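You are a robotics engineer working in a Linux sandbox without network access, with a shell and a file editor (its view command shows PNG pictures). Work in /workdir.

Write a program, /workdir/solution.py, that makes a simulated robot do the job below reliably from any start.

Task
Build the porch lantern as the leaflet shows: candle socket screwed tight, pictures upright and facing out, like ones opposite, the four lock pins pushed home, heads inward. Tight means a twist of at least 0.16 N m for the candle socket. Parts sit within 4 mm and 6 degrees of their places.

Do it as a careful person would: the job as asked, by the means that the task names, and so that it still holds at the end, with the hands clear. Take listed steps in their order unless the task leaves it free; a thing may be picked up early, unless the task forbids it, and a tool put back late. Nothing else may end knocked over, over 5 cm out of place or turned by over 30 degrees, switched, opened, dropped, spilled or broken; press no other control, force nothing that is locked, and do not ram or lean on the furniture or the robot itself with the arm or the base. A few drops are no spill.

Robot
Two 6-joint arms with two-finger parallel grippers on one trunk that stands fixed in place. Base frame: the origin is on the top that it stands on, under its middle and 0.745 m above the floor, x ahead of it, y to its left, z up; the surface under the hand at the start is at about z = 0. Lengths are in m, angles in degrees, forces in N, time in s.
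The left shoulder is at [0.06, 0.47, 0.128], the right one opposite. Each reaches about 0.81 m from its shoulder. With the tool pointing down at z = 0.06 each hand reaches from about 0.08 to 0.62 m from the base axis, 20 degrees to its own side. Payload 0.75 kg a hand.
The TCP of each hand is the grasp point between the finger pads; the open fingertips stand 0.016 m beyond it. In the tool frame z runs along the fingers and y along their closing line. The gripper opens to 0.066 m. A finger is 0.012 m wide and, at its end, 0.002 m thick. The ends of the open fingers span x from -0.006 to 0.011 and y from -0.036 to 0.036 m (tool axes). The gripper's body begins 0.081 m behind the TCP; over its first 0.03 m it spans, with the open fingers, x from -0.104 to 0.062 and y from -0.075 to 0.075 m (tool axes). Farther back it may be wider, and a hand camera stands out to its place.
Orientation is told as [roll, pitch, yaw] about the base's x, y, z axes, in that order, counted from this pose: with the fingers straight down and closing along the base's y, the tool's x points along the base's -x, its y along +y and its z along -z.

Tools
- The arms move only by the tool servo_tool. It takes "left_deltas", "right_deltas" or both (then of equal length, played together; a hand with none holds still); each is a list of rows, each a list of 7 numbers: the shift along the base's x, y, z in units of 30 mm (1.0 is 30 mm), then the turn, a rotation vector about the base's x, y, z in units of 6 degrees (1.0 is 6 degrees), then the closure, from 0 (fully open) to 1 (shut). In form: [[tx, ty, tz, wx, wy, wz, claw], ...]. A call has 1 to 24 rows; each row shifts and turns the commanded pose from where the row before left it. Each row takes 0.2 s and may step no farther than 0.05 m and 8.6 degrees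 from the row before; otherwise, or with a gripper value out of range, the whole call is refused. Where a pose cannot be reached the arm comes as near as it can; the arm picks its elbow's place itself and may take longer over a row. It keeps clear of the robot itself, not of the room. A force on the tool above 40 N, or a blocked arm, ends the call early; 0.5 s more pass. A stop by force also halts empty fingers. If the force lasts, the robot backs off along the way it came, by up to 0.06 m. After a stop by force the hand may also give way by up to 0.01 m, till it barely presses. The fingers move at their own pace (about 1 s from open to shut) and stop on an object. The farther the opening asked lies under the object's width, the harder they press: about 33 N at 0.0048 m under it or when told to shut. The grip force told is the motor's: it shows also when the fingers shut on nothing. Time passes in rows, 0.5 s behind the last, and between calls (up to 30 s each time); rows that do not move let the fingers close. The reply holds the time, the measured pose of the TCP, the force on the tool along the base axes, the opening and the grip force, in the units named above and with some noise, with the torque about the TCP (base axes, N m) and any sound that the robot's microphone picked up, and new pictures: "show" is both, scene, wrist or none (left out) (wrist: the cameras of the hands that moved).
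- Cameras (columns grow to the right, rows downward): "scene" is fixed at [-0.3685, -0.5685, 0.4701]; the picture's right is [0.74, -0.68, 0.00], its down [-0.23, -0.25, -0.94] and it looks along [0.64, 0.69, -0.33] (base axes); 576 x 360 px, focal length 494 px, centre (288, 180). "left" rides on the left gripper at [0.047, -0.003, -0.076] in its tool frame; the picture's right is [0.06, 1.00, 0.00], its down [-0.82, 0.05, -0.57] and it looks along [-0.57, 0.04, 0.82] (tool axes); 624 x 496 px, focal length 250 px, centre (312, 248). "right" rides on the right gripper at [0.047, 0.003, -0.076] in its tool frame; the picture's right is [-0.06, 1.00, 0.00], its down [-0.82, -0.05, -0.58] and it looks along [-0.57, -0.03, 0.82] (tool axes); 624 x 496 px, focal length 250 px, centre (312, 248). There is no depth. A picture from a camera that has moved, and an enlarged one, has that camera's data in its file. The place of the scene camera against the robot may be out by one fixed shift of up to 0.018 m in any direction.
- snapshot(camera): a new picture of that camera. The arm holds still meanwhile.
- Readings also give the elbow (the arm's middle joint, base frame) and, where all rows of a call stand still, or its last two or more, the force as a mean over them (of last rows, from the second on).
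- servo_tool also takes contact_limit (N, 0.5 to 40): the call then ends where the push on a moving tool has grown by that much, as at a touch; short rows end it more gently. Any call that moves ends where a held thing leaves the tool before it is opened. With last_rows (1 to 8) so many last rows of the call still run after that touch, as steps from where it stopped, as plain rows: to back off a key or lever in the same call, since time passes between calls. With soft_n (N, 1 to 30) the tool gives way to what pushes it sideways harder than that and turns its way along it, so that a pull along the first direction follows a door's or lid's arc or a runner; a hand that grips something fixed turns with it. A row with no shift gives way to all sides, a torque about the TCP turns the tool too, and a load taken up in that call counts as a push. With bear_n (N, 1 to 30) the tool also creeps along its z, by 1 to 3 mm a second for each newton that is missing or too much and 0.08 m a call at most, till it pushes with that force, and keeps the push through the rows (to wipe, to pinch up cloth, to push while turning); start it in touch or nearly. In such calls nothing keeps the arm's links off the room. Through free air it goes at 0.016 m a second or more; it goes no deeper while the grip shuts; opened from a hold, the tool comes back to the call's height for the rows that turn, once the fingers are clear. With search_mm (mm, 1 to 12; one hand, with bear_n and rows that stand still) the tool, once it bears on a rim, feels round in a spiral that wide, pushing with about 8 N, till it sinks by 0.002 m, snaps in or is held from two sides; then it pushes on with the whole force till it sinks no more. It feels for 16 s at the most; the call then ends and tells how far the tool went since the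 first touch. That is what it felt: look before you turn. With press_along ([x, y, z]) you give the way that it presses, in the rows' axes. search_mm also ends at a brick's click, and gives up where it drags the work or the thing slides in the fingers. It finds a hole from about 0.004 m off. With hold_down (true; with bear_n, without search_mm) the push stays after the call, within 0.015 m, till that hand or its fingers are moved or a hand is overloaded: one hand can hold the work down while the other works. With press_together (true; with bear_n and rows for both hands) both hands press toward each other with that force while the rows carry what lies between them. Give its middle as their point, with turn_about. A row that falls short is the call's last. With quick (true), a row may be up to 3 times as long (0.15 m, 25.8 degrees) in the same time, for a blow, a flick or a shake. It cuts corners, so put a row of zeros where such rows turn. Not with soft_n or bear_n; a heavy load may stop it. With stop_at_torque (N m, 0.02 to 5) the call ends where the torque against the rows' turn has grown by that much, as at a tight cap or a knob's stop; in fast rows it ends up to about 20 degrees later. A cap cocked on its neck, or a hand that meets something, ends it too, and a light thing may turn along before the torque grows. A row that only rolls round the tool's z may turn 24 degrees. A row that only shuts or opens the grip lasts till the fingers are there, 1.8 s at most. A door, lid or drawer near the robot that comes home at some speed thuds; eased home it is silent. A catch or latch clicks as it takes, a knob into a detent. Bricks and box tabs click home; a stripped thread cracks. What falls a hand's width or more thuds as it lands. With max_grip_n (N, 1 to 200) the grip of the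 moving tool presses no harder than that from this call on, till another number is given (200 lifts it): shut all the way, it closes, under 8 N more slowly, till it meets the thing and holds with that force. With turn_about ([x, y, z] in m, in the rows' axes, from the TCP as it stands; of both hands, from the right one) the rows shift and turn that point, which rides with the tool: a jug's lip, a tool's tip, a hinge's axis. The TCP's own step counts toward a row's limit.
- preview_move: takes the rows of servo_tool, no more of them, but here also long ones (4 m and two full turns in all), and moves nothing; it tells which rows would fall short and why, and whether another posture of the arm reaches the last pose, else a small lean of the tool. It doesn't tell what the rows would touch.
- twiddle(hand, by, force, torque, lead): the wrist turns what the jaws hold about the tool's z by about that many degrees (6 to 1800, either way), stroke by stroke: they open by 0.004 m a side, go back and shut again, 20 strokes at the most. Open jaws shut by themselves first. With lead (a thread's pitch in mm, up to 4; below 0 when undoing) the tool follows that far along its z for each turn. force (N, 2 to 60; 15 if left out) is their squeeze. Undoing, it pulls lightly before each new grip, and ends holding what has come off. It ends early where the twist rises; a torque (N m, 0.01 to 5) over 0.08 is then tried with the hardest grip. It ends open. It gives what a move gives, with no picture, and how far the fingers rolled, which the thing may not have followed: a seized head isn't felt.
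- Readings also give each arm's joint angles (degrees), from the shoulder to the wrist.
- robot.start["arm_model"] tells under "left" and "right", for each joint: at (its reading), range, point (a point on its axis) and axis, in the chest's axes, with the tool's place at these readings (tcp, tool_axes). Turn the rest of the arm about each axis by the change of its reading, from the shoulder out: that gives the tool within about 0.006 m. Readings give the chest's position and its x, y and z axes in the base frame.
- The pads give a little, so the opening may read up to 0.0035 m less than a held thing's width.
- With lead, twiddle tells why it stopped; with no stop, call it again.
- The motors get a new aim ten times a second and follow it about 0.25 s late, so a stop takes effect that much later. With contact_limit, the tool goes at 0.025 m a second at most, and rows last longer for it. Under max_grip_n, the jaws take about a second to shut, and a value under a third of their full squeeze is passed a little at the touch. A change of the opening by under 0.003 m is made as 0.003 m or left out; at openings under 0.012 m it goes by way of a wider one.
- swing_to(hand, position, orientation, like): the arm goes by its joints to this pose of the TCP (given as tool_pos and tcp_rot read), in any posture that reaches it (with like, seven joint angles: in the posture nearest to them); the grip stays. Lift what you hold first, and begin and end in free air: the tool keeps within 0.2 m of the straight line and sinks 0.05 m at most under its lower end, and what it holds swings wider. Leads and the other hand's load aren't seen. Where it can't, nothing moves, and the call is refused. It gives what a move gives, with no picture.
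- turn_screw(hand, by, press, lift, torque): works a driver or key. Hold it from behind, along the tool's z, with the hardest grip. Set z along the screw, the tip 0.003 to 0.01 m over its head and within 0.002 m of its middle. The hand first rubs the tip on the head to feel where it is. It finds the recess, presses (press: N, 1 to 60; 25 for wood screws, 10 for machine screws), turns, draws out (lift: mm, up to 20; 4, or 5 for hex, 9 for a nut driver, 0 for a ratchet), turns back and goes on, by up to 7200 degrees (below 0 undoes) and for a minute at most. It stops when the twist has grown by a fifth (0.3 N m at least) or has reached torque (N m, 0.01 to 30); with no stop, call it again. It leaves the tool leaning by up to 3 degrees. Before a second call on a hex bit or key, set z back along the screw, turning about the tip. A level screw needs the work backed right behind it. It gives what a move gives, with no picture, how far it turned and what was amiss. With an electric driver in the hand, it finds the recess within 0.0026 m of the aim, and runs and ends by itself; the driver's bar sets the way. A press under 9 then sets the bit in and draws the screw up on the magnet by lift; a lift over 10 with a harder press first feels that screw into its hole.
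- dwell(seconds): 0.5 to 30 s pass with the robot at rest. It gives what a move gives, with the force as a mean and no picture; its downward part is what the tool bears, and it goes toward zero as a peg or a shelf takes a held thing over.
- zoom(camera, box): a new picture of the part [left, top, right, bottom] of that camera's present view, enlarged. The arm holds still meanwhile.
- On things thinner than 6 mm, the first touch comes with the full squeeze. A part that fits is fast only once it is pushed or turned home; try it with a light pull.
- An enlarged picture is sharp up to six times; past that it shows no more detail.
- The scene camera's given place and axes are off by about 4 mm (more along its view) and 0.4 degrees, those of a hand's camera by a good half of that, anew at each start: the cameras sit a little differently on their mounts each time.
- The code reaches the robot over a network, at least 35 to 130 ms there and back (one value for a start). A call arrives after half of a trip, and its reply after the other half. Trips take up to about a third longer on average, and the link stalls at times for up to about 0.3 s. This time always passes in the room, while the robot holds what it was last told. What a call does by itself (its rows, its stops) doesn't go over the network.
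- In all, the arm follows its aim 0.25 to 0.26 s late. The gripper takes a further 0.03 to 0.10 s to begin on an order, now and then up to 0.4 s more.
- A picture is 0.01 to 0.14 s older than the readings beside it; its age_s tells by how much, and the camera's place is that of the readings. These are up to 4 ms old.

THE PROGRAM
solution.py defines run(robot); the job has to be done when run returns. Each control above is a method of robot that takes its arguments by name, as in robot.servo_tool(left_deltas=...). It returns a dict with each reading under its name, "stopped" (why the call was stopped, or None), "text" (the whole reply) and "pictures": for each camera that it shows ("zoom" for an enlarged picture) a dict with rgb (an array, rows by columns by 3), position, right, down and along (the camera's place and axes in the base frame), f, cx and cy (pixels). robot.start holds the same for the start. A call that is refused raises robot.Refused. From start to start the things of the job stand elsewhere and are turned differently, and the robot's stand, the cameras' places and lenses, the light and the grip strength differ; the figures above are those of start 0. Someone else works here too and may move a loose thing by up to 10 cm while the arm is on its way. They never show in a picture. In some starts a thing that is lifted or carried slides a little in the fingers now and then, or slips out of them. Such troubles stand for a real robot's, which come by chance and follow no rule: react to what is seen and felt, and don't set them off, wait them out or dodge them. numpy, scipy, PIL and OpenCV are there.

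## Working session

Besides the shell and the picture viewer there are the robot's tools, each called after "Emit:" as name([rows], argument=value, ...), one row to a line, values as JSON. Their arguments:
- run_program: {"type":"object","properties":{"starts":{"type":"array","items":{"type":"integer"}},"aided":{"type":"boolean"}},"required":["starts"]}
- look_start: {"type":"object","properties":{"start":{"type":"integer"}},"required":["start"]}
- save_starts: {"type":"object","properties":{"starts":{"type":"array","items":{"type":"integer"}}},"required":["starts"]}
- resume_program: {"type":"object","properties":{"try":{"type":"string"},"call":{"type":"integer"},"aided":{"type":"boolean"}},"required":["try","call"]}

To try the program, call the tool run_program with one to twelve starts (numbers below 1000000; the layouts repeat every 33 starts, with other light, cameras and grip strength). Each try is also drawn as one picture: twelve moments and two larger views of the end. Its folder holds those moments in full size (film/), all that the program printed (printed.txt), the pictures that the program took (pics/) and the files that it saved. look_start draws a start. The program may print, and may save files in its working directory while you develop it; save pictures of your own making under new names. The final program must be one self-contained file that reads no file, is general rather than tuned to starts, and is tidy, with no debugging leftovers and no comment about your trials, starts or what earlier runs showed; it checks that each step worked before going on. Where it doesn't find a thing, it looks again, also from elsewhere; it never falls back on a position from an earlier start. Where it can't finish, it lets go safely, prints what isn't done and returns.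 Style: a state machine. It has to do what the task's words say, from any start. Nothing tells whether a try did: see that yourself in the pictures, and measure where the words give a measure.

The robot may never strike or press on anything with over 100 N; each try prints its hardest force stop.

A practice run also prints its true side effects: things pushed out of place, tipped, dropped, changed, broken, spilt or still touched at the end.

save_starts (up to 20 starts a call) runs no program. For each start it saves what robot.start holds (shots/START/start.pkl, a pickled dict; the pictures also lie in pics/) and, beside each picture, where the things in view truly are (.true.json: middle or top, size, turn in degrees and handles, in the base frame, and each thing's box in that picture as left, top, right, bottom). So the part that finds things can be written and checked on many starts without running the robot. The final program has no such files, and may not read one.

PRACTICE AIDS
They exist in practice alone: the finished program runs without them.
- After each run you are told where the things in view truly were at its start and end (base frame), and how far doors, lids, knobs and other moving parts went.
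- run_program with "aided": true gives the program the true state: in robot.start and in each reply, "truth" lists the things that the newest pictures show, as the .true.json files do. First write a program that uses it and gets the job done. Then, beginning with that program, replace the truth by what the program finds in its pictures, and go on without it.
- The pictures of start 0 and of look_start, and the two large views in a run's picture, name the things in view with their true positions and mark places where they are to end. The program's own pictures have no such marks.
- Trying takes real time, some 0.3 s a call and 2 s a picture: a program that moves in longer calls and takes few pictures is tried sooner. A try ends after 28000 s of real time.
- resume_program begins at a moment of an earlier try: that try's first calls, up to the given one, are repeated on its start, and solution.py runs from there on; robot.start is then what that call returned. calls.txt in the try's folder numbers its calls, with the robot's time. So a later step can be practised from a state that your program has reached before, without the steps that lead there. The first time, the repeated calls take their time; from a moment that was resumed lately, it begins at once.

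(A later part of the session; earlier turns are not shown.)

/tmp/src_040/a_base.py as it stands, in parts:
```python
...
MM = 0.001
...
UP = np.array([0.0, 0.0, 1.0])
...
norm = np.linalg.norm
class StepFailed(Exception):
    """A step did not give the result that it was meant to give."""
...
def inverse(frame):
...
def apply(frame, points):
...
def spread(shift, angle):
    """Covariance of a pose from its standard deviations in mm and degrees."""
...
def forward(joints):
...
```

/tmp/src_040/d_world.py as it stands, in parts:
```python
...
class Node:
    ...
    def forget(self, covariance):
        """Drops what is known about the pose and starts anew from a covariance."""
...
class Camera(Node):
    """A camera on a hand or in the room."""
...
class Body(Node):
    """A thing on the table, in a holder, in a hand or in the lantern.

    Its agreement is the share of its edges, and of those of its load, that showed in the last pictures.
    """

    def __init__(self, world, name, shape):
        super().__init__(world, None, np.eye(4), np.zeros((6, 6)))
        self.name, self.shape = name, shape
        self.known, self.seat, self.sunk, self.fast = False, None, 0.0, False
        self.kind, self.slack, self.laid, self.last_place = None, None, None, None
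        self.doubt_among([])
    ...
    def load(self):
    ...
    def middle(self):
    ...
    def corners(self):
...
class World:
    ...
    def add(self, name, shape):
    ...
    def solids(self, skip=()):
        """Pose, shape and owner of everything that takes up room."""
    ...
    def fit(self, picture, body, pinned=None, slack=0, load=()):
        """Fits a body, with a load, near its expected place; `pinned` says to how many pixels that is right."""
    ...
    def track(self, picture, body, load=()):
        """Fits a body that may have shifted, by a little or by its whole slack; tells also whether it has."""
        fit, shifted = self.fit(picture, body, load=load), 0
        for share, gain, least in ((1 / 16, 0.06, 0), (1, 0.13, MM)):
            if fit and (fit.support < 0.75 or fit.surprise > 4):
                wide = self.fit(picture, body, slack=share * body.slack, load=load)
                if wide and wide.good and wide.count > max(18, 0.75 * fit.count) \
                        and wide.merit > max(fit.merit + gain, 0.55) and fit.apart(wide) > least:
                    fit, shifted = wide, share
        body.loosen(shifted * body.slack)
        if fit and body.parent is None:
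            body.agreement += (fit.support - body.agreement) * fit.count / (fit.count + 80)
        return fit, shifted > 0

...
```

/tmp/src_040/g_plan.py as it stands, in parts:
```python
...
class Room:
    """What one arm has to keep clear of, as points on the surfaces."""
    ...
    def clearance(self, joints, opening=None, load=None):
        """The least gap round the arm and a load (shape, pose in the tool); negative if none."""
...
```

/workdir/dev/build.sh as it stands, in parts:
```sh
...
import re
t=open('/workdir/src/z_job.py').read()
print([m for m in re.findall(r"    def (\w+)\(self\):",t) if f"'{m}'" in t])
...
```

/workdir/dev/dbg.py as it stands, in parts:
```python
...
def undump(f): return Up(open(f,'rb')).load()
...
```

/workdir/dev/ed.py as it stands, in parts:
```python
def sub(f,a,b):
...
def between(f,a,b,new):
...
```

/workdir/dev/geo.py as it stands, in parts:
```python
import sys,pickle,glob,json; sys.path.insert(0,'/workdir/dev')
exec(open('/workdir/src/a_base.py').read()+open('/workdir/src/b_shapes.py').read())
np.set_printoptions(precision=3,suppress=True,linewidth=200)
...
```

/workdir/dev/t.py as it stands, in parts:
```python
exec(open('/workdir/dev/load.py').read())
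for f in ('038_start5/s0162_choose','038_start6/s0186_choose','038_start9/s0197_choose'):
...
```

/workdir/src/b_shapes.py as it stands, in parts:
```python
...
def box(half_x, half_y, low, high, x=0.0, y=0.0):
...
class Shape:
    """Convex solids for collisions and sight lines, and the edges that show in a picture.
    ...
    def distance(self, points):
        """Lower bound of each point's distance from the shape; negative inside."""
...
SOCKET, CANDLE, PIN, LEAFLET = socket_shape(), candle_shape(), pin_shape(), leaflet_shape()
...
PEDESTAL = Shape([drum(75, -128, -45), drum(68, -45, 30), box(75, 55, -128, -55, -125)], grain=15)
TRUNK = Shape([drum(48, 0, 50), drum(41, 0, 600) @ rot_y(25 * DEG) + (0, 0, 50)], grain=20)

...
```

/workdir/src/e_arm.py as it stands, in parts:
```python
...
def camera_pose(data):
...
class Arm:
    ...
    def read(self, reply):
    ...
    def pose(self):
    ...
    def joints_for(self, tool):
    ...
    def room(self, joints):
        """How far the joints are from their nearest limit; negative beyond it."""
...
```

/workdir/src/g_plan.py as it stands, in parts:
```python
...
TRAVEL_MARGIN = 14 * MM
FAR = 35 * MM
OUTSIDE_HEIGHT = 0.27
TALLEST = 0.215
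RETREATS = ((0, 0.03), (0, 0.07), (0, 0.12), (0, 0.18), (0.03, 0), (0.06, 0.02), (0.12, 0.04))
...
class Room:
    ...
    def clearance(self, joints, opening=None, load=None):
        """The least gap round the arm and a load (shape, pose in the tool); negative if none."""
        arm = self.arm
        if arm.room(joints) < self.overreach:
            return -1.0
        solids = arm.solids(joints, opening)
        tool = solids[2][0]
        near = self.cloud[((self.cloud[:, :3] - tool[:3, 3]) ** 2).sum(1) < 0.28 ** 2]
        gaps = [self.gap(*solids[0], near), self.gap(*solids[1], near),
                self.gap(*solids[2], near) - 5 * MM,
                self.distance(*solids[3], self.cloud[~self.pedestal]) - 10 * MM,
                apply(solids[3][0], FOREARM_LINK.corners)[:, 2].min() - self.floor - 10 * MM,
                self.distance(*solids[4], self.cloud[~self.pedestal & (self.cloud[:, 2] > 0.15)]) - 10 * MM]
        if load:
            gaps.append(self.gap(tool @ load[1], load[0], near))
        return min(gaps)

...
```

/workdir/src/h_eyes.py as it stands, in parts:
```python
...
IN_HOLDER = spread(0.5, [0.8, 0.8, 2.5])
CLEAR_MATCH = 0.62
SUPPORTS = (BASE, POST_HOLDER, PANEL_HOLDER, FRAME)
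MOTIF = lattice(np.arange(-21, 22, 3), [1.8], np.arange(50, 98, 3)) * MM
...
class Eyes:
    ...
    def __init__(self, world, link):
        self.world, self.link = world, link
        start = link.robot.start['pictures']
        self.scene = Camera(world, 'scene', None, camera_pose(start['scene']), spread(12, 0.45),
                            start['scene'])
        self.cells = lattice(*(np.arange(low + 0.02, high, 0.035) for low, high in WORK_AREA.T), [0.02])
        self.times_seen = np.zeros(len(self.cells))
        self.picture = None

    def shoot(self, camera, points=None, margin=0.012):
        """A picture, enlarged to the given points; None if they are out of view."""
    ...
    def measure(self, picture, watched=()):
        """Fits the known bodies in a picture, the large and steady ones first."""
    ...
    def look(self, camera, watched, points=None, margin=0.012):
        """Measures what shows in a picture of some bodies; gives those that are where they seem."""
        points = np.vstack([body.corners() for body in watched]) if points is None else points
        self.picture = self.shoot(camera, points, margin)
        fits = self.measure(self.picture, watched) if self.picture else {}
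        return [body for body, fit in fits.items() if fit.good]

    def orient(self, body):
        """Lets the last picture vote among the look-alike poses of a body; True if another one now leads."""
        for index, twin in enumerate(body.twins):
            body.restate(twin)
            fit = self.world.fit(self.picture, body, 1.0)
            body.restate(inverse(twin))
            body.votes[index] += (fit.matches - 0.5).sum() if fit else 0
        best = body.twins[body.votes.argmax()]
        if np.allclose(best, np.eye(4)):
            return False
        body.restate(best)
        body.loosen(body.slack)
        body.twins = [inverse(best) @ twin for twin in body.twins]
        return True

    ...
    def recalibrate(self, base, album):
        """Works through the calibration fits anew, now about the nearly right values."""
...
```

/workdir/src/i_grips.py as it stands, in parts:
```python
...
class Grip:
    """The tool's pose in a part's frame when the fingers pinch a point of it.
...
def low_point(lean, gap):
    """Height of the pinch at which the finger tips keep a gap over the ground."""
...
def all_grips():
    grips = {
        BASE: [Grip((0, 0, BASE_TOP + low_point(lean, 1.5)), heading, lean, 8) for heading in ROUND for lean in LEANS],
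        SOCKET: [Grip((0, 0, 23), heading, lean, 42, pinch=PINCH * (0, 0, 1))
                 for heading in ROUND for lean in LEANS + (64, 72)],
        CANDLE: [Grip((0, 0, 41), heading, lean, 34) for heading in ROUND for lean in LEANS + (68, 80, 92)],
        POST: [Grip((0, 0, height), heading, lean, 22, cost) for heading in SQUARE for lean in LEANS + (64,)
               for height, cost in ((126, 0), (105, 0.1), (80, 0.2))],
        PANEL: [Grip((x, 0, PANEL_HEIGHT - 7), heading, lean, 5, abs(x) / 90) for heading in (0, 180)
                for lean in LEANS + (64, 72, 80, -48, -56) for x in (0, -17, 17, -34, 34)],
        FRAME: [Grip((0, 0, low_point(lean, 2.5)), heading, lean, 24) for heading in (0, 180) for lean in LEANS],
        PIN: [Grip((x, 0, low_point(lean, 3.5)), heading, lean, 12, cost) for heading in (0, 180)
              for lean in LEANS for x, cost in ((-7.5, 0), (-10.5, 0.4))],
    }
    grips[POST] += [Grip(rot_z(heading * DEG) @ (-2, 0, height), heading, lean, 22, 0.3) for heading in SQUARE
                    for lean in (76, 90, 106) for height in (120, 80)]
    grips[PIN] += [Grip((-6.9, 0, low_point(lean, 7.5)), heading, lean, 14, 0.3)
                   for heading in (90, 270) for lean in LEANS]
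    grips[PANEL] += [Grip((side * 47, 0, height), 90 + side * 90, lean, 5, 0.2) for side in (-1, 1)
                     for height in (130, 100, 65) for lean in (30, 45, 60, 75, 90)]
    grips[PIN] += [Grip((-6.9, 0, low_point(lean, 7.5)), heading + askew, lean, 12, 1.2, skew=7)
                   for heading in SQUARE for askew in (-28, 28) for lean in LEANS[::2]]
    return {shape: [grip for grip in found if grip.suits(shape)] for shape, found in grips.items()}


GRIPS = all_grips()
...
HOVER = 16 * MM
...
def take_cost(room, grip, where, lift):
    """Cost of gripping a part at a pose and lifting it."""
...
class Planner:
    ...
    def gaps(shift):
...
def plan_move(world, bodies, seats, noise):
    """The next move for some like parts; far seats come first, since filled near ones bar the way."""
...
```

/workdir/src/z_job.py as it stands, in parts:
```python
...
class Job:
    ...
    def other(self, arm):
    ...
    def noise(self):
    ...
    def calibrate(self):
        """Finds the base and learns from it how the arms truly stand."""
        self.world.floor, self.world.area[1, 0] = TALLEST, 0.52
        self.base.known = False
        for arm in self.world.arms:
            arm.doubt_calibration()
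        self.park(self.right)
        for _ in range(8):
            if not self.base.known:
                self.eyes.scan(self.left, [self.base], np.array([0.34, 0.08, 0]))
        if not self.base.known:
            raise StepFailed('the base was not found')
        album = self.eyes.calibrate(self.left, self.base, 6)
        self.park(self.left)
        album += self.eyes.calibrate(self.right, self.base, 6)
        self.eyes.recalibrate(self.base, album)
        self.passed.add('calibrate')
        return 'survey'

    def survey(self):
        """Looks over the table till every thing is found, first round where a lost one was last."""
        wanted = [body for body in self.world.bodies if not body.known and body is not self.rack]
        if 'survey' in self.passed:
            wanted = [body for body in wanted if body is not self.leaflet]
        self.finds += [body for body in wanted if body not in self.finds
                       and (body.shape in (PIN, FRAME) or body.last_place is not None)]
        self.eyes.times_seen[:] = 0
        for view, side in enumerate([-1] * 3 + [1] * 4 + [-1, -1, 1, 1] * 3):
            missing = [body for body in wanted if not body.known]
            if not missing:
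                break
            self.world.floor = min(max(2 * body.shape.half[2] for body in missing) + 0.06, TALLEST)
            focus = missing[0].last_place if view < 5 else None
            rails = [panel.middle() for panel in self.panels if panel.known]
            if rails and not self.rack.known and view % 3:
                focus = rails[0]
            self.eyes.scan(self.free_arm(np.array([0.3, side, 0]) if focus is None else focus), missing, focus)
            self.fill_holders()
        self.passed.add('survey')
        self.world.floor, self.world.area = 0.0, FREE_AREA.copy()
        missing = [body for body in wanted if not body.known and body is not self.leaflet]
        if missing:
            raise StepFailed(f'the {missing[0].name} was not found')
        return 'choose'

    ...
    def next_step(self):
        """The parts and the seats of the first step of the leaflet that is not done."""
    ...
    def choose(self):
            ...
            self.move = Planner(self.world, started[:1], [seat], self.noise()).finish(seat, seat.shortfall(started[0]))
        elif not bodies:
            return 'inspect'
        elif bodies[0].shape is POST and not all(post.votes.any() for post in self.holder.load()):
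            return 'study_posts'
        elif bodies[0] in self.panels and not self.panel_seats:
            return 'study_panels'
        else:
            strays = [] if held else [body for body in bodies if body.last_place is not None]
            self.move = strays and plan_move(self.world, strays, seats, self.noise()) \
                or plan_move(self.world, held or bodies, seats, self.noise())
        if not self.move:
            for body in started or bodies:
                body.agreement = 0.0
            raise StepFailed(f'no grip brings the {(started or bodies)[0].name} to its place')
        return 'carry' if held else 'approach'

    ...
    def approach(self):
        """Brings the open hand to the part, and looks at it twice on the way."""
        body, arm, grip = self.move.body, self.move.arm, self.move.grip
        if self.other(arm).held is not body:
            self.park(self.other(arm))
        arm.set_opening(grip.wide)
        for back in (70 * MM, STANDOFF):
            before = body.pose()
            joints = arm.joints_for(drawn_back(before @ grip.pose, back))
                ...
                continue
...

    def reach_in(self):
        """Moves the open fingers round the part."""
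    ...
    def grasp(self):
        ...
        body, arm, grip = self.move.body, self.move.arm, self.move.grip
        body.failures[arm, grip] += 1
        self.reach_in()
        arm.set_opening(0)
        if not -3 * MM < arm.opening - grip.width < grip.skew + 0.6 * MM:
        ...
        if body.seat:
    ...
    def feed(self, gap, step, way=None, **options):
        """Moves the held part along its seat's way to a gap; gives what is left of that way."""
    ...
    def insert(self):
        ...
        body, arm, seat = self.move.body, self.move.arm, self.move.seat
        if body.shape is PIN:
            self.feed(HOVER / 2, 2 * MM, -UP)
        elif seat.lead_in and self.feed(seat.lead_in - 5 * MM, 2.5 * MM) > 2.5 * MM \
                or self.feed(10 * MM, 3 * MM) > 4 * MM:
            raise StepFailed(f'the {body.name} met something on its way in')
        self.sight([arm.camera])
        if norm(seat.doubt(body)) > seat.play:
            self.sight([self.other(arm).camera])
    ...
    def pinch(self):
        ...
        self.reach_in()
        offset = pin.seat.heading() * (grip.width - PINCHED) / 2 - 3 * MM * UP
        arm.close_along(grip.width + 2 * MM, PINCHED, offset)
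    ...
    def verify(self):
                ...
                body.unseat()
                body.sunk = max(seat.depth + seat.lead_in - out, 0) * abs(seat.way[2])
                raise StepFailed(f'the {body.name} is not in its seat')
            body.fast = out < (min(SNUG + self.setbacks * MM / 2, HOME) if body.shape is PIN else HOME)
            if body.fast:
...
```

```bash
cd /workdir; awk -F'[][ ]' '$2>=1665 && $2<=1860' runs/040_start422/log.txt | grep -v "doubt 0\.[0-9]* miss\|== " | cut -c1-330 | head -120
```

```text
[1665 p295 2605s]  adv l left 0.8 (lat|left|F) 1.9|1.2|13 2.0|0.8|14 rot [-0.6  0.  -0.6] w 10.9
[1666 p295 2606s]  mv l 1 C at [297.  133.5 205.3] miss [-0.7 -0.8  0.2] [-0.1 -0.  -0.1] F [1.1, -2.0, -0.5] Mz -0.08 w 10.9 eq [-0.1, -0.0, 0.0, -0.1, -0.1, 0.0] sag [0.0, 0.7, 0.4, -0.1, 0.1, 0.2]
[1667 p295 2608s]  grip l 20.0 -> 19.8 0.1 shift [ 0.5  1.  -0.5]
[1673 p295 2614s]  adv l left -0.7 (lat|left|F) 1.9|24.0|4 3.0|19.6|6 1.6|13.5|5 1.3|7.3|6 1.5|1.3|5 0.7|-0.7|5 rot [0.1 0.2 0.3] w 19.8
[1674 p296 2614s] o296 left z2.4 Gbase 354 0.56 s0.8 0.3|pin0 112 0.85 s2.5 9.1|frame 121 0.88 s2.6 1.6|post1 40 0.68 s1.0 0.3|candle 37 0.79 s0.9 0.4|socket 34 0.57 s0.4 0.1
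[1674 p296 2614s] FAILED verify the pin is not in its seat
[1676 p296 2618s] PLAN inf None 2s
[1676 p296 2618s] PLAN 2.6 pin2 left grip53 lean8 [-7.  1. 25.] -> [300. 151. 186.] short17 4s
[1676 p296 2618s] MOVE pin2 left grip53 lean8 [-7.  1. 25.] -> [300. 151. 186.] short17
[1679 p296 2633s]  mv r 32  at [ 266.9 -377.7  351.5] miss [-1.7 -2.1  2.8] [ 0.3 -0.5 -0.3] F [3.2, 3.8, 4.9] Mz -0.03 w 65.6 eq [-0.3, -0.6, -0.1, 0.1, 0.1, 0.0] sag [-0.1, 0.3, 0.3, 0.1, 0.1, 0.1]
[1680 p296 2635s]  grip l 28.0 -> 27.8 0.0 shift [-0.   0.1 -0. ]
[1683 p296 2642s]  mv l 24  at [378.7 149.3 280.9] miss [-0.4 -0.4 -0.5] [-0.1  0.  -0.1] F [-13.3, 14.1, -11.0] Mz -0.05 w 27.8 eq [-0.0, -0.2, 0.4, -0.1, -0.3, -0.0] sag [-0.0, 0.6, 0.6, -0.2, -0.1, 0.2]
[1684 p297 2642s] o297 left z3.2 Gbase 575 0.57 s1.0 0.6|pin2 143 0.28 s2.6 BAD 1.4|pin2 145 0.30 s2.4 BAD 1.6|pin2 121 0.79 s4.9 4.8 JUMP|frame 277 0.84 s5.4 2.6|post1 35 0.64 s0.2 0.0|post2 90 0.83 s1.3 0.3|postholder 109 0.77 s1.3 0.4
[1686 p297 2647s]  mv l 5  at [381.3 148.2 229.2] miss [ 1.5 -1.4 -5.9] [0.4 0.4 0.2] F [16.1, -17.0, 6.9] Mz -0.01 w 27.8 eq [0.1, 0.8, -0.2, -0.1, -0.1, -0.2] sag [0.0, 0.9, 0.6, -0.2, -0.1, 0.1]
[1687 p297 2648s]  mv l 1  at [379.8 149.5 231.3] miss [ 0.  -0.1 -3.7] [0.6 0.2 0. ] F [8.5, -9.4, 2.6] Mz 0.03 w 27.8 eq [-0.1, 0.3, 0.2, 0.2, 0.0, -0.1] sag [-0.0, 1.1, 0.7, -0.1, -0.1, 0.0]
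[1688 p298 2648s] o298 left z2.4 Gbase 371 0.71 s1.7 0.6|pin2 95 0.70 s1.5 0.5|frame 209 0.82 s1.7 0.4|post1 19 0.50 s0.3 BAD 0.1|post2 42 0.93 s1.0 0.2|postholder 44 0.85 s0.9 0.4
[1694 p298 2656s]  adv l left 0.9 (lat|left|F) 0.9|17.7|11 0.3|14.0|10 0.6|10.1|10 0.4|6.2|9 0.4|3.2|8 1.0|0.9|7 rot [ 0.   0.  -0.3] w 27.8
[1695 p298 2658s]  grip l 0.0 -> 12.8 31.5 shift [0.1 0.3 0.3]
[1696 p299 2658s] o299 left z2.0 Gbase 234 0.84 s1.2 0.3|pin2 19 0.71 s0.9 1.0|pin2 19 0.78 s0.9 1.1 JUMP|frame 184 0.82 s0.8 0.2|post2 38 0.91 s0.5 0.1|postholder 23 0.80 s0.5 0.2
[1699 p299 2662s]  adv l left -4.2 (lat|left|F) 1.8|13.1|8 0.9|3.7|7 0.2|-4.2|9 rot [-0.6 -0.5  0.5] w 12.8
[1700 p300 2662s] o300 left z2.1 Gbase 233 0.88 s0.8 0.2|pin2 60 0.73 s1.7 1.2|frame 170 0.89 s0.5 0.1|post1 31 0.53 s0.1 0.0|post2 45 0.87 s0.6 0.1|postholder 23 0.76 s0.5 0.2
[1705 p300 2683s]  mv l 25  at [300.5 109.5 227.1] miss [ 0.3 -0.1  5.9] [-0.7 -0.8 -0.2] F [7.4, -7.9, 7.8] Mz -0.03 w 12.8 eq [-0.1, -0.6, -0.4, 0.2, -0.1, 0.2] sag [-0.0, 0.8, 0.5, -0.0, -0.1, 0.1]
[1706 p301 2683s] o301 left z2.0 Gbase 334 0.65 s0.7 0.1|post1 59 0.88 s0.6 0.1|pin2 44 0.83 s0.6 0.1|frame 143 0.80 s1.2 0.3|post3 48 0.53 s0.7 0.3|pin0 66 0.58 s1.9 0.3
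[1706 p301 2683s]  doubt 1.27 miss [[-0.5, -10.0, 13.6]] inhand [ 0.5 -1.5 -1.8 -4.   0.2 -0.4]
[1707 p302 2683s] o302 left z2.1 Gbase 328 0.65 s0.7 0.1|post1 77 0.84 s0.5 0.1|pin2 44 0.85 s0.4 0.2|frame 137 0.73 s0.9 0.1|pin0 51 0.51 s0.4 0.1
[1708 p303 2683s] o303 scene z6.0 Gbase 531 0.80 s0.9 0.2|post1 69 0.83 s0.5 0.1|pin2 21 0.83 s1.4 1.4|frame 282 0.91 s1.0 0.1|post0 24 0.73 s1.0 0.2|post3 83 0.92 s0.5 0.1|panel2 139 0.83 s1.1 0.2|panel3 85 0.71 s0.4 0.0|pin0 21 0.73 s2.4 0.6|pin1 24 0.61 s0.6 0.1|pin3 18 0.86 s0.3 0.0
[1719 p303 2698s]  adv l left 13.5 (lat|left|F) 0.5|14.6|9 0.4|14.5|12 0.3|14.3|11 0.6|14.2|10 0.6|13.9|17 1.1|13.8|10 0.9|13.7|16 0.9|13.5|14 0.7|13.7|13 0.7|13.6|20 0.5|13.5|21 rot [-0.4 -0.3 -0. ] w 12.8
[1720 p304 2698s] o304 left z2.0 Gbase 325 0.44 s1.7 BAD 0.3|post1 57 0.81 s1.4 0.3|pin2 42 0.47 s0.9 BAD 0.1|pin2 40 0.71 s1.2 0.6|pin2 37 0.87 s0.8 1.5 JUMP|frame 143 0.76 s0.4 0.1|post3 46 0.57 s0.5 0.1|pin0 52 0.32 s2.0 BAD 0.3
[1721 p305 2698s] o305 left z2.1 Gbase 331 0.50 s1.7 0.3|post1 80 0.85 s0.6 0.1|pin2 41 0.74 s0.7 0.1|frame 138 0.77 s0.5 0.1|pin0 53 0.29 s2.0 BAD 0.3
[1722 p306 2698s] o306 right z6.0 Gbase 203 0.64 s0.6 0.7|frame 98 0.81 s0.7 0.8|post3 42 0.88 s0.3 0.0|panel1 219 0.88 s0.3 0.1|panel3 43 0.52 s1.7 0.4|pin3 36 0.49 s0.7 BAD 0.2
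[1724 p306 2705s] STOPPED servo_tool stopped in row 2 (left hand): the force on the tool passed its limit at 40 N (the readings are from after the stop); the commanded pose is now the measured one
[1724 p306 2705s]  adv l left 15.3 (lat|left|F) 12.0|15.3|-0 11.2|15.1|-2 rot [-0.9 -0.6  0.2] w 13.1
[1724 p306 2705s] FAILED insert the pin did not go in
[1727 p306 2708s]  adv l left 0.5 (lat|left|F) 1.1|1.8|12 0.6|0.5|12 rot [ 0.1 -0.   0.1] w 12.8
[1728 p306 2709s] PLAN 2.7 pin2 left grip53 lean8 [-7.  1. 25.] -> [414. 161. 186.] short17 3s
[1733 p306 2731s]  mv l 28  at [374.2 161.2 215.7] miss [ 1.4  0.4 -4.8] [0.4 0.7 0. ] F [13.4, -14.0, 6.0] Mz 0.02 w 12.8 eq [0.3, 0.7, -0.2, -0.2, 0.2, 0.2] sag [0.1, 1.1, 0.4, -0.1, -0.0, 0.2]
[1734 p307 2731s] o307 left z2.0 Gbase 224 0.81 s1.0 0.3|post2 39 0.91 s0.1 0.0|pin2 33 0.84 s1.1 1.5|frame 181 0.80 s0.7 0.2|post1 25 0.50 s0.1 BAD 0.1|postholder 17 0.94 s0.6 0.3
[1734 p307 2731s]  doubt 1.37 miss [[-8.3, 1.0, 3.3]] inhand [ 0.6  0.1 -0.6 -3.  -0.5  0.3]
[1735 p308 2731s] o308 left z2.1 Gbase 227 0.77 s1.0 0.2|post2 53 0.92 s0.5 0.1|pin2 33 0.86 s0.2 0.1|frame 171 0.77 s0.5 0.1|postholder 17 0.93 s0.2 0.0
[1736 p309 2731s] o309 scene z6.0 Gbase 435 0.84 s0.8 0.1|post2 87 0.93 s0.5 0.1|pin2 46 0.81 s3.6 3.5|frame 268 0.90 s0.8 0.1|post1 70 0.83 s0.4 0.0|panel2 274 0.86 s1.1 0.1|pin0 13 0.49 s1.0 BAD 0.2|pin3 14 0.92 s0.5 0.1
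[1737 p310 2731s] o310 scene z6.0 Gbase 328 0.91 s0.6 0.1|post2 95 0.92 s0.3 0.0|pin2 46 0.84 s0.8 0.1|frame 227 0.92 s0.6 0.0|post1 16 0.99 s0.0 0.0|panel2 289 0.87 s1.0 0.1
[1740 p310 2742s]  mv r 26  at [428.1 -20.6 319.2] miss [ 0.9  0.  -7.3] [-0.8  0.1 -0.2] F [-11.7, -9.7, -5.4] Mz 0.2 w 65.6 eq [0.1, 0.1, 0.9, -0.5, -0.5, -0.2] sag [-0.0, 0.4, 0.6, -0.1, -0.1, -0.0]
[1741 p310 2743s]  mv r 1  at [426.8 -21.4 326.4] miss [-0.4 -0.8 -0.1] [-0.3 -0.2  0.3] F [-10.4, -6.3, -5.6] Mz -0.22 w 65.6 eq [-0.0, 0.0, -0.2, -0.2, 0.4, -0.2] sag [-0.0, 0.4, 0.6, -0.2, 0.1, -0.1]
[1742 p311 2743s] o311 right z5.4 Gbase 338 0.90 s0.3 0.1|post2 77 0.84 s0.2 0.2|pin2 90 0.57 s2.0 0.6|frame 264 0.90 s1.4 0.3
[1743 p312 2743s] o312 right z5.4 Gbase 336 0.89 s0.8 0.1|post2 75 0.81 s0.5 0.1|pin2 90 0.52 s0.8 0.1|pin2 89 0.62 s1.7 0.6|pin2 87 0.66 s0.7 0.8 JUMP|frame 261 0.91 s0.6 0.1|postholder 40 0.68 s0.9 0.4
[1743 p312 2743s]  doubt 1.01 miss [[-7.9, -0.4, 7.1]] inhand [ 0.3 -1.5  2.3 -0.9  0.2 -0.4]
[1745 p312 2749s]  mv r 8  at [464.3  -5.5 262.9] miss [ 1.5 -0.2 -3.6] [-0.4  0.2  0. ] F [-5.0, -2.1, 0.6] Mz -0.18 w 65.6 eq [-0.1, 0.5, -0.5, -0.3, 0.2, 0.3] sag [-0.1, 0.6, 0.3, -0.4, 0.2, -0.0]
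[1746 p313 2749s] o313 right z5.0 Gbase 559 0.73 s1.0 0.3|post2 79 0.91 s0.6 0.3|pin2 86 0.71 s1.1 0.3|frame 275 0.82 s0.4 0.1|post0 81 0.50 s0.8 0.2|pin1 49 0.71 s0.9 0.2
[1747 p314 2749s] o314 right z4.8 Gbase 525 0.76 s0.7 0.0|post2 100 0.91 s0.2 0.0|pin2 79 0.72 s0.8 0.2|frame 295 0.80 s0.2 0.0|post0 21 0.55 s0.2 0.0|pin1 46 0.73 s0.5 0.1
[1750 p314 2755s]  adv l left 0.1 (lat|left|F) 1.8|5.1|5 0.3|2.1|5 0.3|0.1|5 rot [ 0.5  0.1 -0.2] w 12.8
[1751 p315 2755s] o315 left z2.0 Gbase 243 0.78 s1.0 0.2|post2 46 0.87 s0.3 0.1|pin2 34 0.54 s1.0 0.5|frame 179 0.79 s0.7 0.1|post1 28 0.41 s0.5 BAD 0.1|postholder 22 0.94 s0.7 0.3
[1752 p316 2755s] o316 left z2.0 Gbase 226 0.75 s0.3 0.0|post2 51 0.82 s0.7 0.1|pin2 33 0.58 s0.7 0.1|frame 167 0.82 s0.4 0.1|postholder 22 0.89 s0.4 0.1
[1763 p316 2768s]  adv l left -0.6 (lat|left|F) 0.9|15.3|-6 1.3|14.9|4 4.4|11.8|-0 4.2|11.3|7 1.5|8.3|12 1.2|7.0|7 0.6|5.5|8 0.6|4.0|11 0.8|2.7|11 0.5|1.1|11 1.2|-0.6|12 rot [-0.2  0.  -0.2] w 12.8
[1764 p316 2769s]  adv l left 0.3 (lat|left|F) 1.2|0.3|11 rot [-0.2  0.  -0.2] w 12.8
[1765 p316 2770s]  mv l 1 C at [389.9 161.8 208.9] miss [ 0.3  0.2 -0. ] [-0.  -0.   0.1] F [1.3, -0.4, -0.3] Mz -0.03 w 12.8 eq [0.0, 0.0, -0.0, -0.0, 0.0, -0.1] sag [0.1, 1.1, 0.4, -0.1, -0.0, 0.2]
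[1766 p316 2772s]  grip l 22.0 -> 21.8 0.0 shift [-0.9 -0.8 -0.1]
[1770 p316 2776s]  adv l left 0.2 (lat|left|F) 1.5|17.4|9 1.3|8.9|10 0.7|3.3|10 0.7|0.2|11 rot [-0.2 -0.1  0.5] w 21.8
[1771 p317 2776s] o317 left z2.4 Gbase 343 0.53 s1.5 0.5|pin2 74 0.70 s0.8 1.4|frame 166 0.87 s1.8 1.0|post2 43 0.89 s0.2 0.0|postholder 64 0.71 s1.0 0.3
[1771 p317 2776s] SEATED pin2 [-18.2  -0.5  -0.1   2.3   0.1   0.2] dd 0.34 fast False base [362.3  99.5] 2.1
[1771 p317 2776s] MOVE pin2 left grip lean0 [ 8. -2. 24.] -> [414. 162. 186.] short0
[1774 p317 2788s]  mv r 32  at [ 265.3 -374.7  351.8] miss [-3.1  1.1  3.2] [ 0.8 -0.5  0.3] F [3.6, 2.4, 5.0] Mz 0.02 w 65.6 eq [0.1, -0.7, -0.1, 0.5, -0.1, -0.0] sag [-0.0, 0.3, 0.3, -0.1, 0.2, -0.0]
[1775 p317 2789s]  grip l 58.0 -> 57.9 0.0 shift [-0.2  0.2 -0.5]
[1778 p317 2800s]  mv l 14  at [403.7 155.1 280.5] miss [-0.8  0.3  0.4] [ 0.2 -0.1  0.6] F [-1.6, 0.2, 1.2] Mz 0.03 w 57.9 eq [-0.1, -0.2, 0.2, 0.2, 0.0, -0.6] sag [0.0, 1.0, 0.5, -0.0, -0.0, -0.1]
[1779 p318 2800s] o318 left z3.2 Gbase 867 0.62 s0.9 0.5|base 146 0.92 s0.9 0.6|pin2 87 0.81 s1.3 0.5|frame 322 0.81 s1.4 0.3|post1 16 0.78 s0.3 0.1|post2 63 0.71 s1.4 0.2|candle 29 0.83 s0.6 0.1|socket 45 0.60 s0.7 0.1
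[1781 p318 2805s]  mv l 7  at [405.  156.6 232.3] miss [ 0.6 -0.1 -3.1] [ 0.5  0.4 -0.1] F [15.9, -14.6, 7.3] Mz 0.05 w 57.9 eq [-0.0, 0.6, -0.3, 0.1, 0.3, 0.1] sag [0.0, 1.2, 0.4, 0.0, 0.2, 0.0]
[1782 p319 2805s] o319 left z2.4 Gbase 821 0.67 s0.4 0.1|base 146 0.91 s0.3 0.1|pin2 89 0.69 s0.7 0.2|frame 312 0.82 s1.3 0.3|post1 45 0.85 s0.4 0.1|post2 81 0.76 s1.5 0.2|candle 20 0.66 s1.0 0.2
[1789 p319 2814s]  adv l left -0.1 (lat|left|F) 1.4|18.2|8 1.3|15.6|6 0.1|10.8|6 0.0|7.3|6 0.4|5.1|6 0.3|1.4|6 0.3|-0.1|6 rot [-0.   0.1 -0.3] w 57.9
[1790 p319 2816s]  grip l 46.0 -> 45.8 0.0 shift [-0.6  1.1  0. ]
[1792 p319 2825s]  grip l 0.0 -> 24.6 31.8 shift [ 1.2 -0.7 -0.1]
[1793 p319 2827s]  grip l 38.6 -> 38.7 0.1 shift [-0.6  0.1  1. ]
[1797 p319 2831s]  adv l left 0.5 (lat|left|F) 0.4|18.7|7 1.4|12.3|9 0.8|5.5|8 0.6|0.5|9 rot [-0.2 -0.1  0.3] w 38.7
[1798 p320 2831s] o320 left z2.6 Gbase 582 0.58 s2.8 0.6|base 116 0.93 s0.9 0.3|pin2 81 0.87 s2.1 1.4|frame 208 0.77 s0.7 0.1|post2 75 0.67 s2.3 0.3
[1798 p320 2831s] SEATED pin2 [-0.6 -0.4  0.1 -0.2 -1.7 -0.4] dd 0.23 fast True base [362.3  99.4] 2.1
[1798 p320 2831s] PLAN 2.6 pin0 left grip52 lean0 [-7.  2. 24.] -> [300. 151. 186.] short17 3s
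[1798 p320 2831s] MOVE pin0 left grip52 lean0 [-7.  2. 24.] -> [300. 151. 186.] short17
[1799 p320 2838s]  grip l 28.0 -> 27.5 0.1 shift [0.9 0.2 0.5]
[1801 p320 2843s]  mv l 9  at [295. 115. 279.] miss [-1.  -1.4 -0.5] [-0.   0.2  0.2] F [7.9, -10.5, 5.3] Mz 0.04 w 27.5 eq [-0.1, 0.2, -0.2, -0.2, 0.1, -0.3] sag [-0.0, 1.2, 0.3, -0.1, 0.2, -0.2]
[1802 p321 2843s] o321 left z3.2 Gbase 549 0.55 s0.6 0.2|pin0 106 0.61 s1.0 0.2|frame 240 0.74 s1.4 0.3|post1 72 0.68 s0.7 0.1|post3 22 0.87 s0.1 0.0
[1804 p321 2847s]  mv l 5  at [297.  116.  232.9] miss [ 0.2 -0.4 -1.6] [ 0.1 -0.1 -0.1] F [8.9, -13.3, 6.1] Mz -0.04 w 27.5 eq [-0.1, 0.1, 0.2, 0.1, -0.3, 0.1] sag [-0.1, 1.2, 0.4, -0.1, 0.1, -0.1]
[1805 p322 2847s] o322 left z2.4 Gbase 435 0.52 s1.7 0.3|pin0 90 0.55 s0.8 0.2|frame 170 0.53 s1.0 0.3|post1 55 0.74 s0.4 0.1|post3 35 0.82 s0.4 0.1
[1814 p322 2858s]  adv l left -0.2 (lat|left|F) 1.1|19.8|6 1.0|17.6|6 1.4|14.1|6 0.7|11.6|2 1.0|8.0|3 0.8|5.6|5 0.6|1.8|5 0.4|1.7|5 0.2|-0.2|5 rot [-0.2 -0.3 -0.2] w 27.5
[1815 p322 2860s]  grip l 0.0 -> 12.8 31.8 shift [-0.3 -0.2 -0.9]
[1816 p323 2860s] o323 left z2.0 Gbase 253 0.52 s1.0 0.2|pin0 17 0.61 s0.8 0.9|frame 138 0.52 s0.7 0.2|post1 31 0.77 s0.3 0.1|post3 44 0.83 s0.8 0.2
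[1819 p323 2864s]  adv l left 0.2 (lat|left|F) 3.0|15.6|6 1.7|7.2|7 0.6|0.2|7 rot [-0.3 -0.   0.2] w 12.8
[1820 p324 2864s] o324 left z2.0 Gbase 260 0.57 s0.8 0.1|pin0 22 0.87 s0.5 0.9|frame 136 0.58 s0.4 0.1|post1 46 0.75 s0.3 0.0|post3 38 0.88 s0.6 0.1
[1822 p324 2867s]  mv l 2  at [300.4 111.5 221.9] miss [1.2 1.4 3.2] [-0.2 -0.1 -0.1] F [-6.0, 8.4, -5.4] Mz 0.02 w 12.8 eq [0.3, -0.2, -0.3, -0.0, 0.3, 0.3] sag [0.0, 1.1, 0.2, -0.1, 0.2, 0.0]
[1823 p325 2867s] o325 left z2.1 Gbase 255 0.52 s0.6 0.1|post1 38 0.75 s0.5 0.1|pin0 22 0.91 s0.4 0.5|frame 137 0.54 s0.6 0.1|post3 42 0.86 s0.4 0.1
[1823 p325 2867s]  doubt 1.42 miss [[0.5, -8.0, 10.6]] inhand [-0.   0.5 -1.  -0.6  0.  -0. ]
[1824 p326 2867s] o326 left z2.1 Gbase 235 0.52 s1.3 0.1|post1 40 0.78 s0.4 0.1|pin0 22 0.91 s0.4 0.3|frame 128 0.55 s0.4 0.1|socket 27 0.69 s1.2 0.2
[1825 p327 2867s] o327 scene z6.0 Gbase 514 0.81 s0.8 0.1|post1 72 0.86 s0.3 0.0|pin0 17 0.79 s2.7 2.8|frame 277 0.90 s1.1 0.1|post0 24 0.75 s1.2 0.2|post3 85 0.91 s1.1 0.2|panel2 151 0.71 s1.7 0.3|panel3 88 0.71 s0.5 0.0|pin1 29 0.66 s0.4 0.0|pin3 17 0.81 s0.3 0.0
[1826 p328 2867s] o328 scene z6.0 Gbase 580 0.81 s0.8 0.1|post1 87 0.83 s0.5 0.1|pin0 17 0.79 s0.8 0.1|frame 291 0.89 s1.2 0.1|panelholder 12 0.98 s0.2 0.0|post0 23 0.76 s0.8 0.1|post3 100 0.93 s0.8 0.1|panel2 280 0.79 s2.4 0.3|panel3 103 0.71 s0.4 0.0|pin1 35 0.64 s0.5 0.1|pin2 16 0.82 s0.6 0.3|pin3 17 0.83 s0.5 0.1
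[1829 p328 2879s]  mv r 24  at [336.9 -25.7 248.7] miss [-0.2 -0.2 -4.3] [-0.9  0.4 -0.2] F [-7.3, -7.2, -0.1] Mz 0.29 w 65.6 eq [0.1, 0.1, 0.2, -0.7, -0.4, 0.7] sag [0.0, 0.4, 0.4, -0.4, -0.0, 0.3]
[1830 p329 2879s] o329 right z4.3 Gbase 496 0.63 s0.8 0.3|post1 61 0.91 s0.2 0.1|pin0 28 0.44 s0.7 BAD 0.1|pin0 29 0.80 s1.4 1.5 JUMP|frame 209 0.81 s0.6 0.1|post3 72 0.90 s0.5 0.1|pin3 112 0.34 s1.9 BAD 0.4
[1831 p330 2879s] o330 right z4.7 Gbase 505 0.63 s0.5 0.1|post1 64 0.90 s0.4 0.1|pin0 31 0.79 s0.4 0.1|frame 231 0.86 s0.4 0.1|post3 60 0.90 s0.4 0.1|pin3 117 0.29 s1.4 BAD 0.3
[1839 p330 2891s]  adv l left 0.1 (lat|left|F) 1.9|11.6|1 0.5|10.9|4 0.5|8.9|4 0.7|7.2|5 0.6|6.2|5 0.7|4.5|5 0.1|2.5|6 0.3|0.1|4 rot [-0.3 -0.1  0. ] w 12.8
[1840 p331 2891s] o331 left z2.0 Gbase 249 0.52 s1.1 0.2|post1 35 0.69 s0.4 0.1|pin0 15 0.50 s1.7 BAD 0.7|frame 138 0.50 s0.5 0.1|post3 43 0.81 s0.5 0.1
[1841 p332 2891s] o332 left z2.0 Gbase 231 0.52 s1.1 0.1|post1 35 0.65 s0.2 0.0|pin0 15 0.54 s1.8 BAD 0.8|frame 127 0.54 s0.4 0.1|socket 29 0.70 s0.8 0.1
[1852 p332 2905s]  adv l left 0.6 (lat|left|F) 0.7|14.8|6 0.8|14.5|12 0.6|13.5|12 0.6|12.3|12 0.3|10.8|9 0.2|9.2|12 0.9|6.8|13 0.5|5.7|13 0.5|3.7|13 0.8|2.0|13 0.7|0.6|12 rot [ 0.2  0.2 -0.4] w 12.8
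[1853 p332 2906s]  adv l left -0.5 (lat|left|F) 0.9|-0.5|13 rot [ 0.2  0.2 -0.5] w 12.8
[1854 p332 2907s]  mv l 1 C at [298.  126.4 209. ] miss [ 0.1 -0.9 -0.1] [-0.3 -0.3 -0.1] F [3.9, -5.9, 1.2] Mz 0.02 w 12.8 eq [-0.1, -0.1, 0.2, 0.1, -0.5, 0.0] sag [0.0, 1.1, 0.2, -0.1, 0.2, 0.0]
[1855 p332 2908s]  grip l 22.0 -> 21.8 0.0 shift [-0.1  0.2  0. ]
[1859 p332 2913s]  adv l left -0.8 (lat|left|F) 2.5|22.4|6 1.0|12.8|7 0.5|5.1|7 1.0|-0.8|7 rot [-0.2 -0.1  0.3] w 21.8
[1860 p333 2913s] o333 left z2.5 Gbase 376 0.43 s1.6 BAD 0.5|pin0 73 0.65 s0.8 0.9|frame 155 0.72 s1.4 0.9|post1 44 0.78 s1.1 0.2|post3 30 0.83 s1.3 0.6
[1860 p333 2913s] SEATED pin0 [-18.5   0.3   0.2   0.   -0.3   0.3] dd 0.36 fast False base [362.1  99.4] 2.2
[1860 p333 2913s] MOVE pin0 left grip lean0 [ 8.  2. 24.] -> [300. 151. 186.] short0
```

```bash
cd /workdir; cat > /tmp/e1.py <<'EOF'
exec(open('dev/ed.py').read())
# scene camera
sub('d_world.py',"        if fit and body.parent is None:\n","        if fit and body.parent is None and picture.camera.parent:\n")
sub('d_world.py',"that showed in the last pictures.","that the hands' cameras last showed.")
sub('h_eyes.py',"CLEAR_MATCH = 0.62\n","SCENE_MOUNT = spread(12, 0.45)\nCLEAR_MATCH, POOR_MATCH = 0.62, 0.45\n")
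between('h_eyes.py',"        start = link.robot.start['pictures']\n","        self.cells",
"""        start = link.robot.start['pictures']['scene']
        self.scene_mount = camera_pose(start)
        self.scene = Camera(world, 'scene', None, self.scene_mount, SCENE_MOUNT, start)
""")
between('h_eyes.py','        """Measures what shows in a picture of some bodies; gives','    def orient',
'''        """Measures what shows in a picture of some bodies; gives those that are where they seem.

        Where the scene camera bears out little, its place is learned anew, since it may be what is wrong.
        """
        points = np.vstack([body.corners() for body in watched]) if points is None else points
        self.picture = self.shoot(camera, points, margin)
        fits = self.measure(self.picture, watched) if self.picture else {}
        if camera is self.scene and sum(fit.count * (fit.support - POOR_MATCH) for fit in fits.values()) < 0:
            camera.local = self.scene_mount
            camera.forget(SCENE_MOUNT)
        return [body for body, fit in fits.items() if fit.good]

''')
sub('z_job.py',"        self.eyes.recalibrate(self.base, album)\n","        self.eyes.recalibrate(self.base, album)\n")
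sub('z_job.py',"        self.passed.add('survey')\n","""        if 'survey' not in self.passed:
            self.eyes.look(self.eyes.scene, [self.base], margin=0.06)
        self.passed.add('survey')
""")
# the arm's foot
sub('b_shapes.py',"TRUNK = Shape","FOOT = Shape([np.r_[box(102, 58, -128, -50), box(58, 102, -128, -50)]], grain=50)\nTRUNK = Shape")
sub('g_plan.py',"""        if load:
            gaps.append(""","""        read = forward(joints)
        if norm(read[:2, 3]) < NEAR_FOOT:
            gaps += [FOOT.distance(apply(read @ inverse(tool) @ where, shape.skin)).min() for where, shape in solids[:3]]
        if load:
            gaps.append(""")
sub('g_plan.py',"FAR = 35 * MM\n","FAR = 35 * MM\nNEAR_FOOT = 0.25\n")
sub('g_plan.py','''        """The least gap round the arm and a load (shape, pose in the tool); negative if none."""
''','''        """The least gap round the arm and a load (shape, pose in the tool); negative if none.

        The robot itself keeps the hand, as it is read, out of a space round the arm's foot.
        """
''')
sub('i_grips.py',"    return {shape: [grip for","""    grips[PIN] += [Grip((x, 0, low_point(lean, 1.5)), heading + askew, lean, 5.4, 1.6, skew=4)
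                   for heading in (0, 180) for askew in (-20, 0, 20) for lean in (-24, -40) for x in (17,)]
    return {shape: [grip for""")
sub('z_job.py',"        body.failures[arm, grip] += 1\n        self.reach_in()","        self.reach_in()")
sub('z_job.py',"        if self.other(arm).held is not body:\n","        body.failures[arm, grip] += 1\n        if self.other(arm).held is not body:\n")
# pins
sub('z_job.py',"/ 2 - 3 * MM * UP","/ 2 - 1.5 * MM * UP")
between('z_job.py',"        if body.shape is PIN:\n            self.feed(HOVER","            raise StepFailed(f'the {body.name} met",
"""        if body.shape is PIN:
            barred = self.feed(HOVER / 2, 2 * MM, -UP) > 4 * MM
        else:
            barred = seat.lead_in and self.feed(seat.lead_in - 5 * MM, 2.5 * MM) > 2.5 * MM \\
                or self.feed(10 * MM, 3 * MM) > 4 * MM
        if barred:
""")
between('z_job.py',"            strays = [] if held","        if not self.move:\n",
"""            strays = [] if held else [[body] for body in bodies if body.last_place is not None]
            moves = (plan_move(self.world, group, seats, self.noise()) for group in (*strays, held or bodies))
            self.move = next(filter(None, moves), None)
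""")
sub('z_job.py',"""* abs(seat.way[2])
""","""* abs(seat.way[2])
                body.last_place = body.middle()
""")
EOF
python /tmp/e1.py; python dev/lint.py; grep -h -A1 "== insert" runs/04*/log.txt runs/039*/log.txt | grep "w 1[02]\.[0-9]$" | awk '{print $7}' | sort -n | tail -5; cat dev/load.py
```

```text
unused local most __init__
unused local rim frame_shape
unused local strength edge_map
unused local angle edge_map
unused local view screen
unused local start close_along
unused local colours identify
unused local waiting endings
unused local point relay_costs
unused local low free_spots
unused local back gaps
unused local quarter study_panels
unused local kind genexpr
unused global Exception
unused global tuple
unknown attrs {'simplices', 'start', 'Counter', 'Refused', 'equations'}
never read {'__len__'}
long lines 1 lines 2894
0.6
0.6
0.6
0.6
13.5
import sys,os
os.chdir('/workdir')
import glob
exec(''.join(open(f).read() for f in sorted(glob.glob('/workdir/src/*.py')))+open('/workdir/dev/dbg.py').read(),globals())
```

```bash
cd /workdir; awk 'length>120{print FILENAME": "FNR}' src/*.py; cat > /tmp/e2.py <<'EOF'
exec(open('dev/ed.py').read())
sub('g_plan.py',"""            gaps += [FOOT.distance(apply(read @ inverse(tool) @ where, shape.skin)).min() for where, shape in solids[:3]]
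""","""            hand = np.vstack([apply(where, shape.skin) for where, shape in solids[:3]])
            gaps.append(FOOT.distance(apply(read @ inverse(tool), hand)).min())
""")
EOF
python /tmp/e2.py
cat > /tmp/t1.py <<'EOF'
exec(open('/workdir/dev/load.py').read())
import time
def show(f):
    job,n,pic=undump(f)
    bodies,seats=job.next_step()
    for b in bodies:
        d=b.middle()[:2]-(.06,.47)
        if norm(d)>.16: continue
        a=job.left;room=Room(a,[b,*job.world.arms],slack=7*MM)
        L=[]
        for i,g in enumerate(GRIPS[PIN]):
            T=b.pose()@g.pose;j=a.joints_for(T)
            c=take_cost(room,g,b.pose(),HOVER)
            if c<np.inf: L.append((round(c+g.cost,2),i,g.lean,(g.pose[:3,3]*1e3).round().tolist(),round(room.clearance(j,g.wide)*1e3,1),round(norm(forward(j)[:2,3])*1e3)))
        print(f,'r',norm(d).round(3),'read shift',((a.nominal@forward(j))[:3,3]-T[:3,3]).round(3),len(L))
        for x in sorted(L)[:8]: print('   ',x)
import glob
show('/workdir/runs/040_start425/s1718_choose.pkl')
for r,k in (('040_start424',1477),('039_start352',1565),('039_start357',1215)):
    fs=sorted(glob.glob(f'/workdir/runs/{r}/s*_choose.pkl'),key=lambda f:abs(int(f.split('/s')[-1][:4])-k))
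    try: show(fs[0])
    except Exception as e: print(r,repr(e))
EOF
OMP_NUM_THREADS=1 python /tmp/t1.py
```

```text
src/g_plan.py: 58
/workdir/runs/040_start425/s1718_choose.pkl r 0.123 read shift [ 0.01  0.01 -0.  ] 2
    (np.float64(2.77), 139, -40, [25.0, 3.0, 16.0], np.float64(6.6), 141)
    (np.float64(3.48), 138, -24, [23.0, 2.0, 18.0], np.float64(7.7), 141)
/workdir/runs/040_start424/s1477_choose.pkl r 0.117 read shift [ 0.  0. -0.] 11
    (np.float64(0.97), 48, -32, [-15.0, 0.0, 19.0], np.float64(10.3), 141)
    (np.float64(1.0), 50, -40, [-16.0, 0.0, 18.0], np.float64(8.4), 141)
    (np.float64(1.32), 49, -32, [-18.0, 0.0, 19.0], np.float64(10.3), 144)
    (np.float64(1.4), 51, -40, [-19.0, 0.0, 18.0], np.float64(8.4), 144)
    (np.float64(1.5), 46, -24, [-14.0, 0.0, 20.0], np.float64(10.3), 140)
    (np.float64(1.8), 47, -24, [-17.0, 0.0, 20.0], np.float64(10.3), 143)
    (np.float64(1.92), 112, -40, [-14.0, 4.0, 22.0], np.float64(12.2), 140)
    (np.float64(2.0), 119, -40, [-14.0, -4.0, 22.0], np.float64(11.9), 139)
/workdir/runs/039_start352/s1565_choose.pkl r 0.128 read shift [ 0.    0.01 -0.  ] 11
    (np.float64(1.74), 8, 32, [-11.0, 0.0, 22.0], np.float64(3.1), 134)
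    (np.float64(1.85), 10, 40, [-12.0, 0.0, 21.0], np.float64(9.0), 134)
    (np.float64(1.9), 105, -40, [-11.0, 7.0, 22.0], np.float64(13.0), 144)
    (np.float64(1.9), 112, -40, [-14.0, 4.0, 22.0], np.float64(12.9), 141)
    (np.float64(2.0), 9, 32, [-14.0, 0.0, 22.0], np.float64(5.2), 136)
    (np.float64(2.15), 11, 40, [-15.0, 0.0, 21.0], np.float64(10.5), 137)
    (np.float64(2.26), 69, 32, [-7.0, 3.0, 26.0], np.float64(8.7), 140)
    (np.float64(2.37), 12, 48, [-13.0, 0.0, 21.0], np.float64(9.8), 135)
/workdir/runs/039_start357/s1215_choose.pkl r 0.144 read shift [0. 0. 0.] 13
    (np.float64(1.15), 24, -40, [1.0, 0.0, 18.0], np.float64(6.6), 141)
    (np.float64(1.23), 22, -32, [-0.0, 0.0, 19.0], np.float64(7.1), 140)
    (np.float64(1.71), 20, -24, [-1.0, 0.0, 20.0], np.float64(7.6), 139)
    (np.float64(1.8), 25, -40, [-2.0, 0.0, 18.0], np.float64(3.6), 138)
    (np.float64(1.94), 23, -32, [-3.0, 0.0, 19.0], np.float64(4.1), 137)
    (np.float64(2.47), 21, -24, [-4.0, 0.0, 20.0], np.float64(4.6), 136)
    (np.float64(2.6), 91, -40, [0.0, 4.0, 22.0], np.float64(3.9), 139)
    (np.float64(2.62), 136, -24, [23.0, 0.0, 18.0], np.float64(8.5), 164)
/workdir/runs/039_start357/s1215_choose.pkl r 0.129 read shift [ 0.    0.01 -0.01] 8
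    (np.float64(1.0), 64, -40, [-7.0, 8.0, 22.0], np.float64(12.9), 138)
    (np.float64(1.15), 63, -32, [-7.0, 7.0, 23.0], np.float64(14.4), 138)
    (np.float64(1.67), 62, -24, [-7.0, 6.0, 24.0], np.float64(14.4), 137)
    (np.float64(1.98), 105, -40, [-11.0, 7.0, 22.0], np.float64(11.1), 137)
    (np.float64(2.21), 98, -40, [-3.0, 7.0, 22.0], np.float64(10.7), 138)
    (np.float64(2.91), 61, -16, [-7.0, 5.0, 24.0], np.float64(8.5), 136)
    (np.float64(3.01), 104, -24, [-10.0, 6.0, 24.0], np.float64(7.3), 136)
    (np.float64(3.26), 122, 32, [-5.0, 3.0, 26.0], np.float64(3.3), 134)
```

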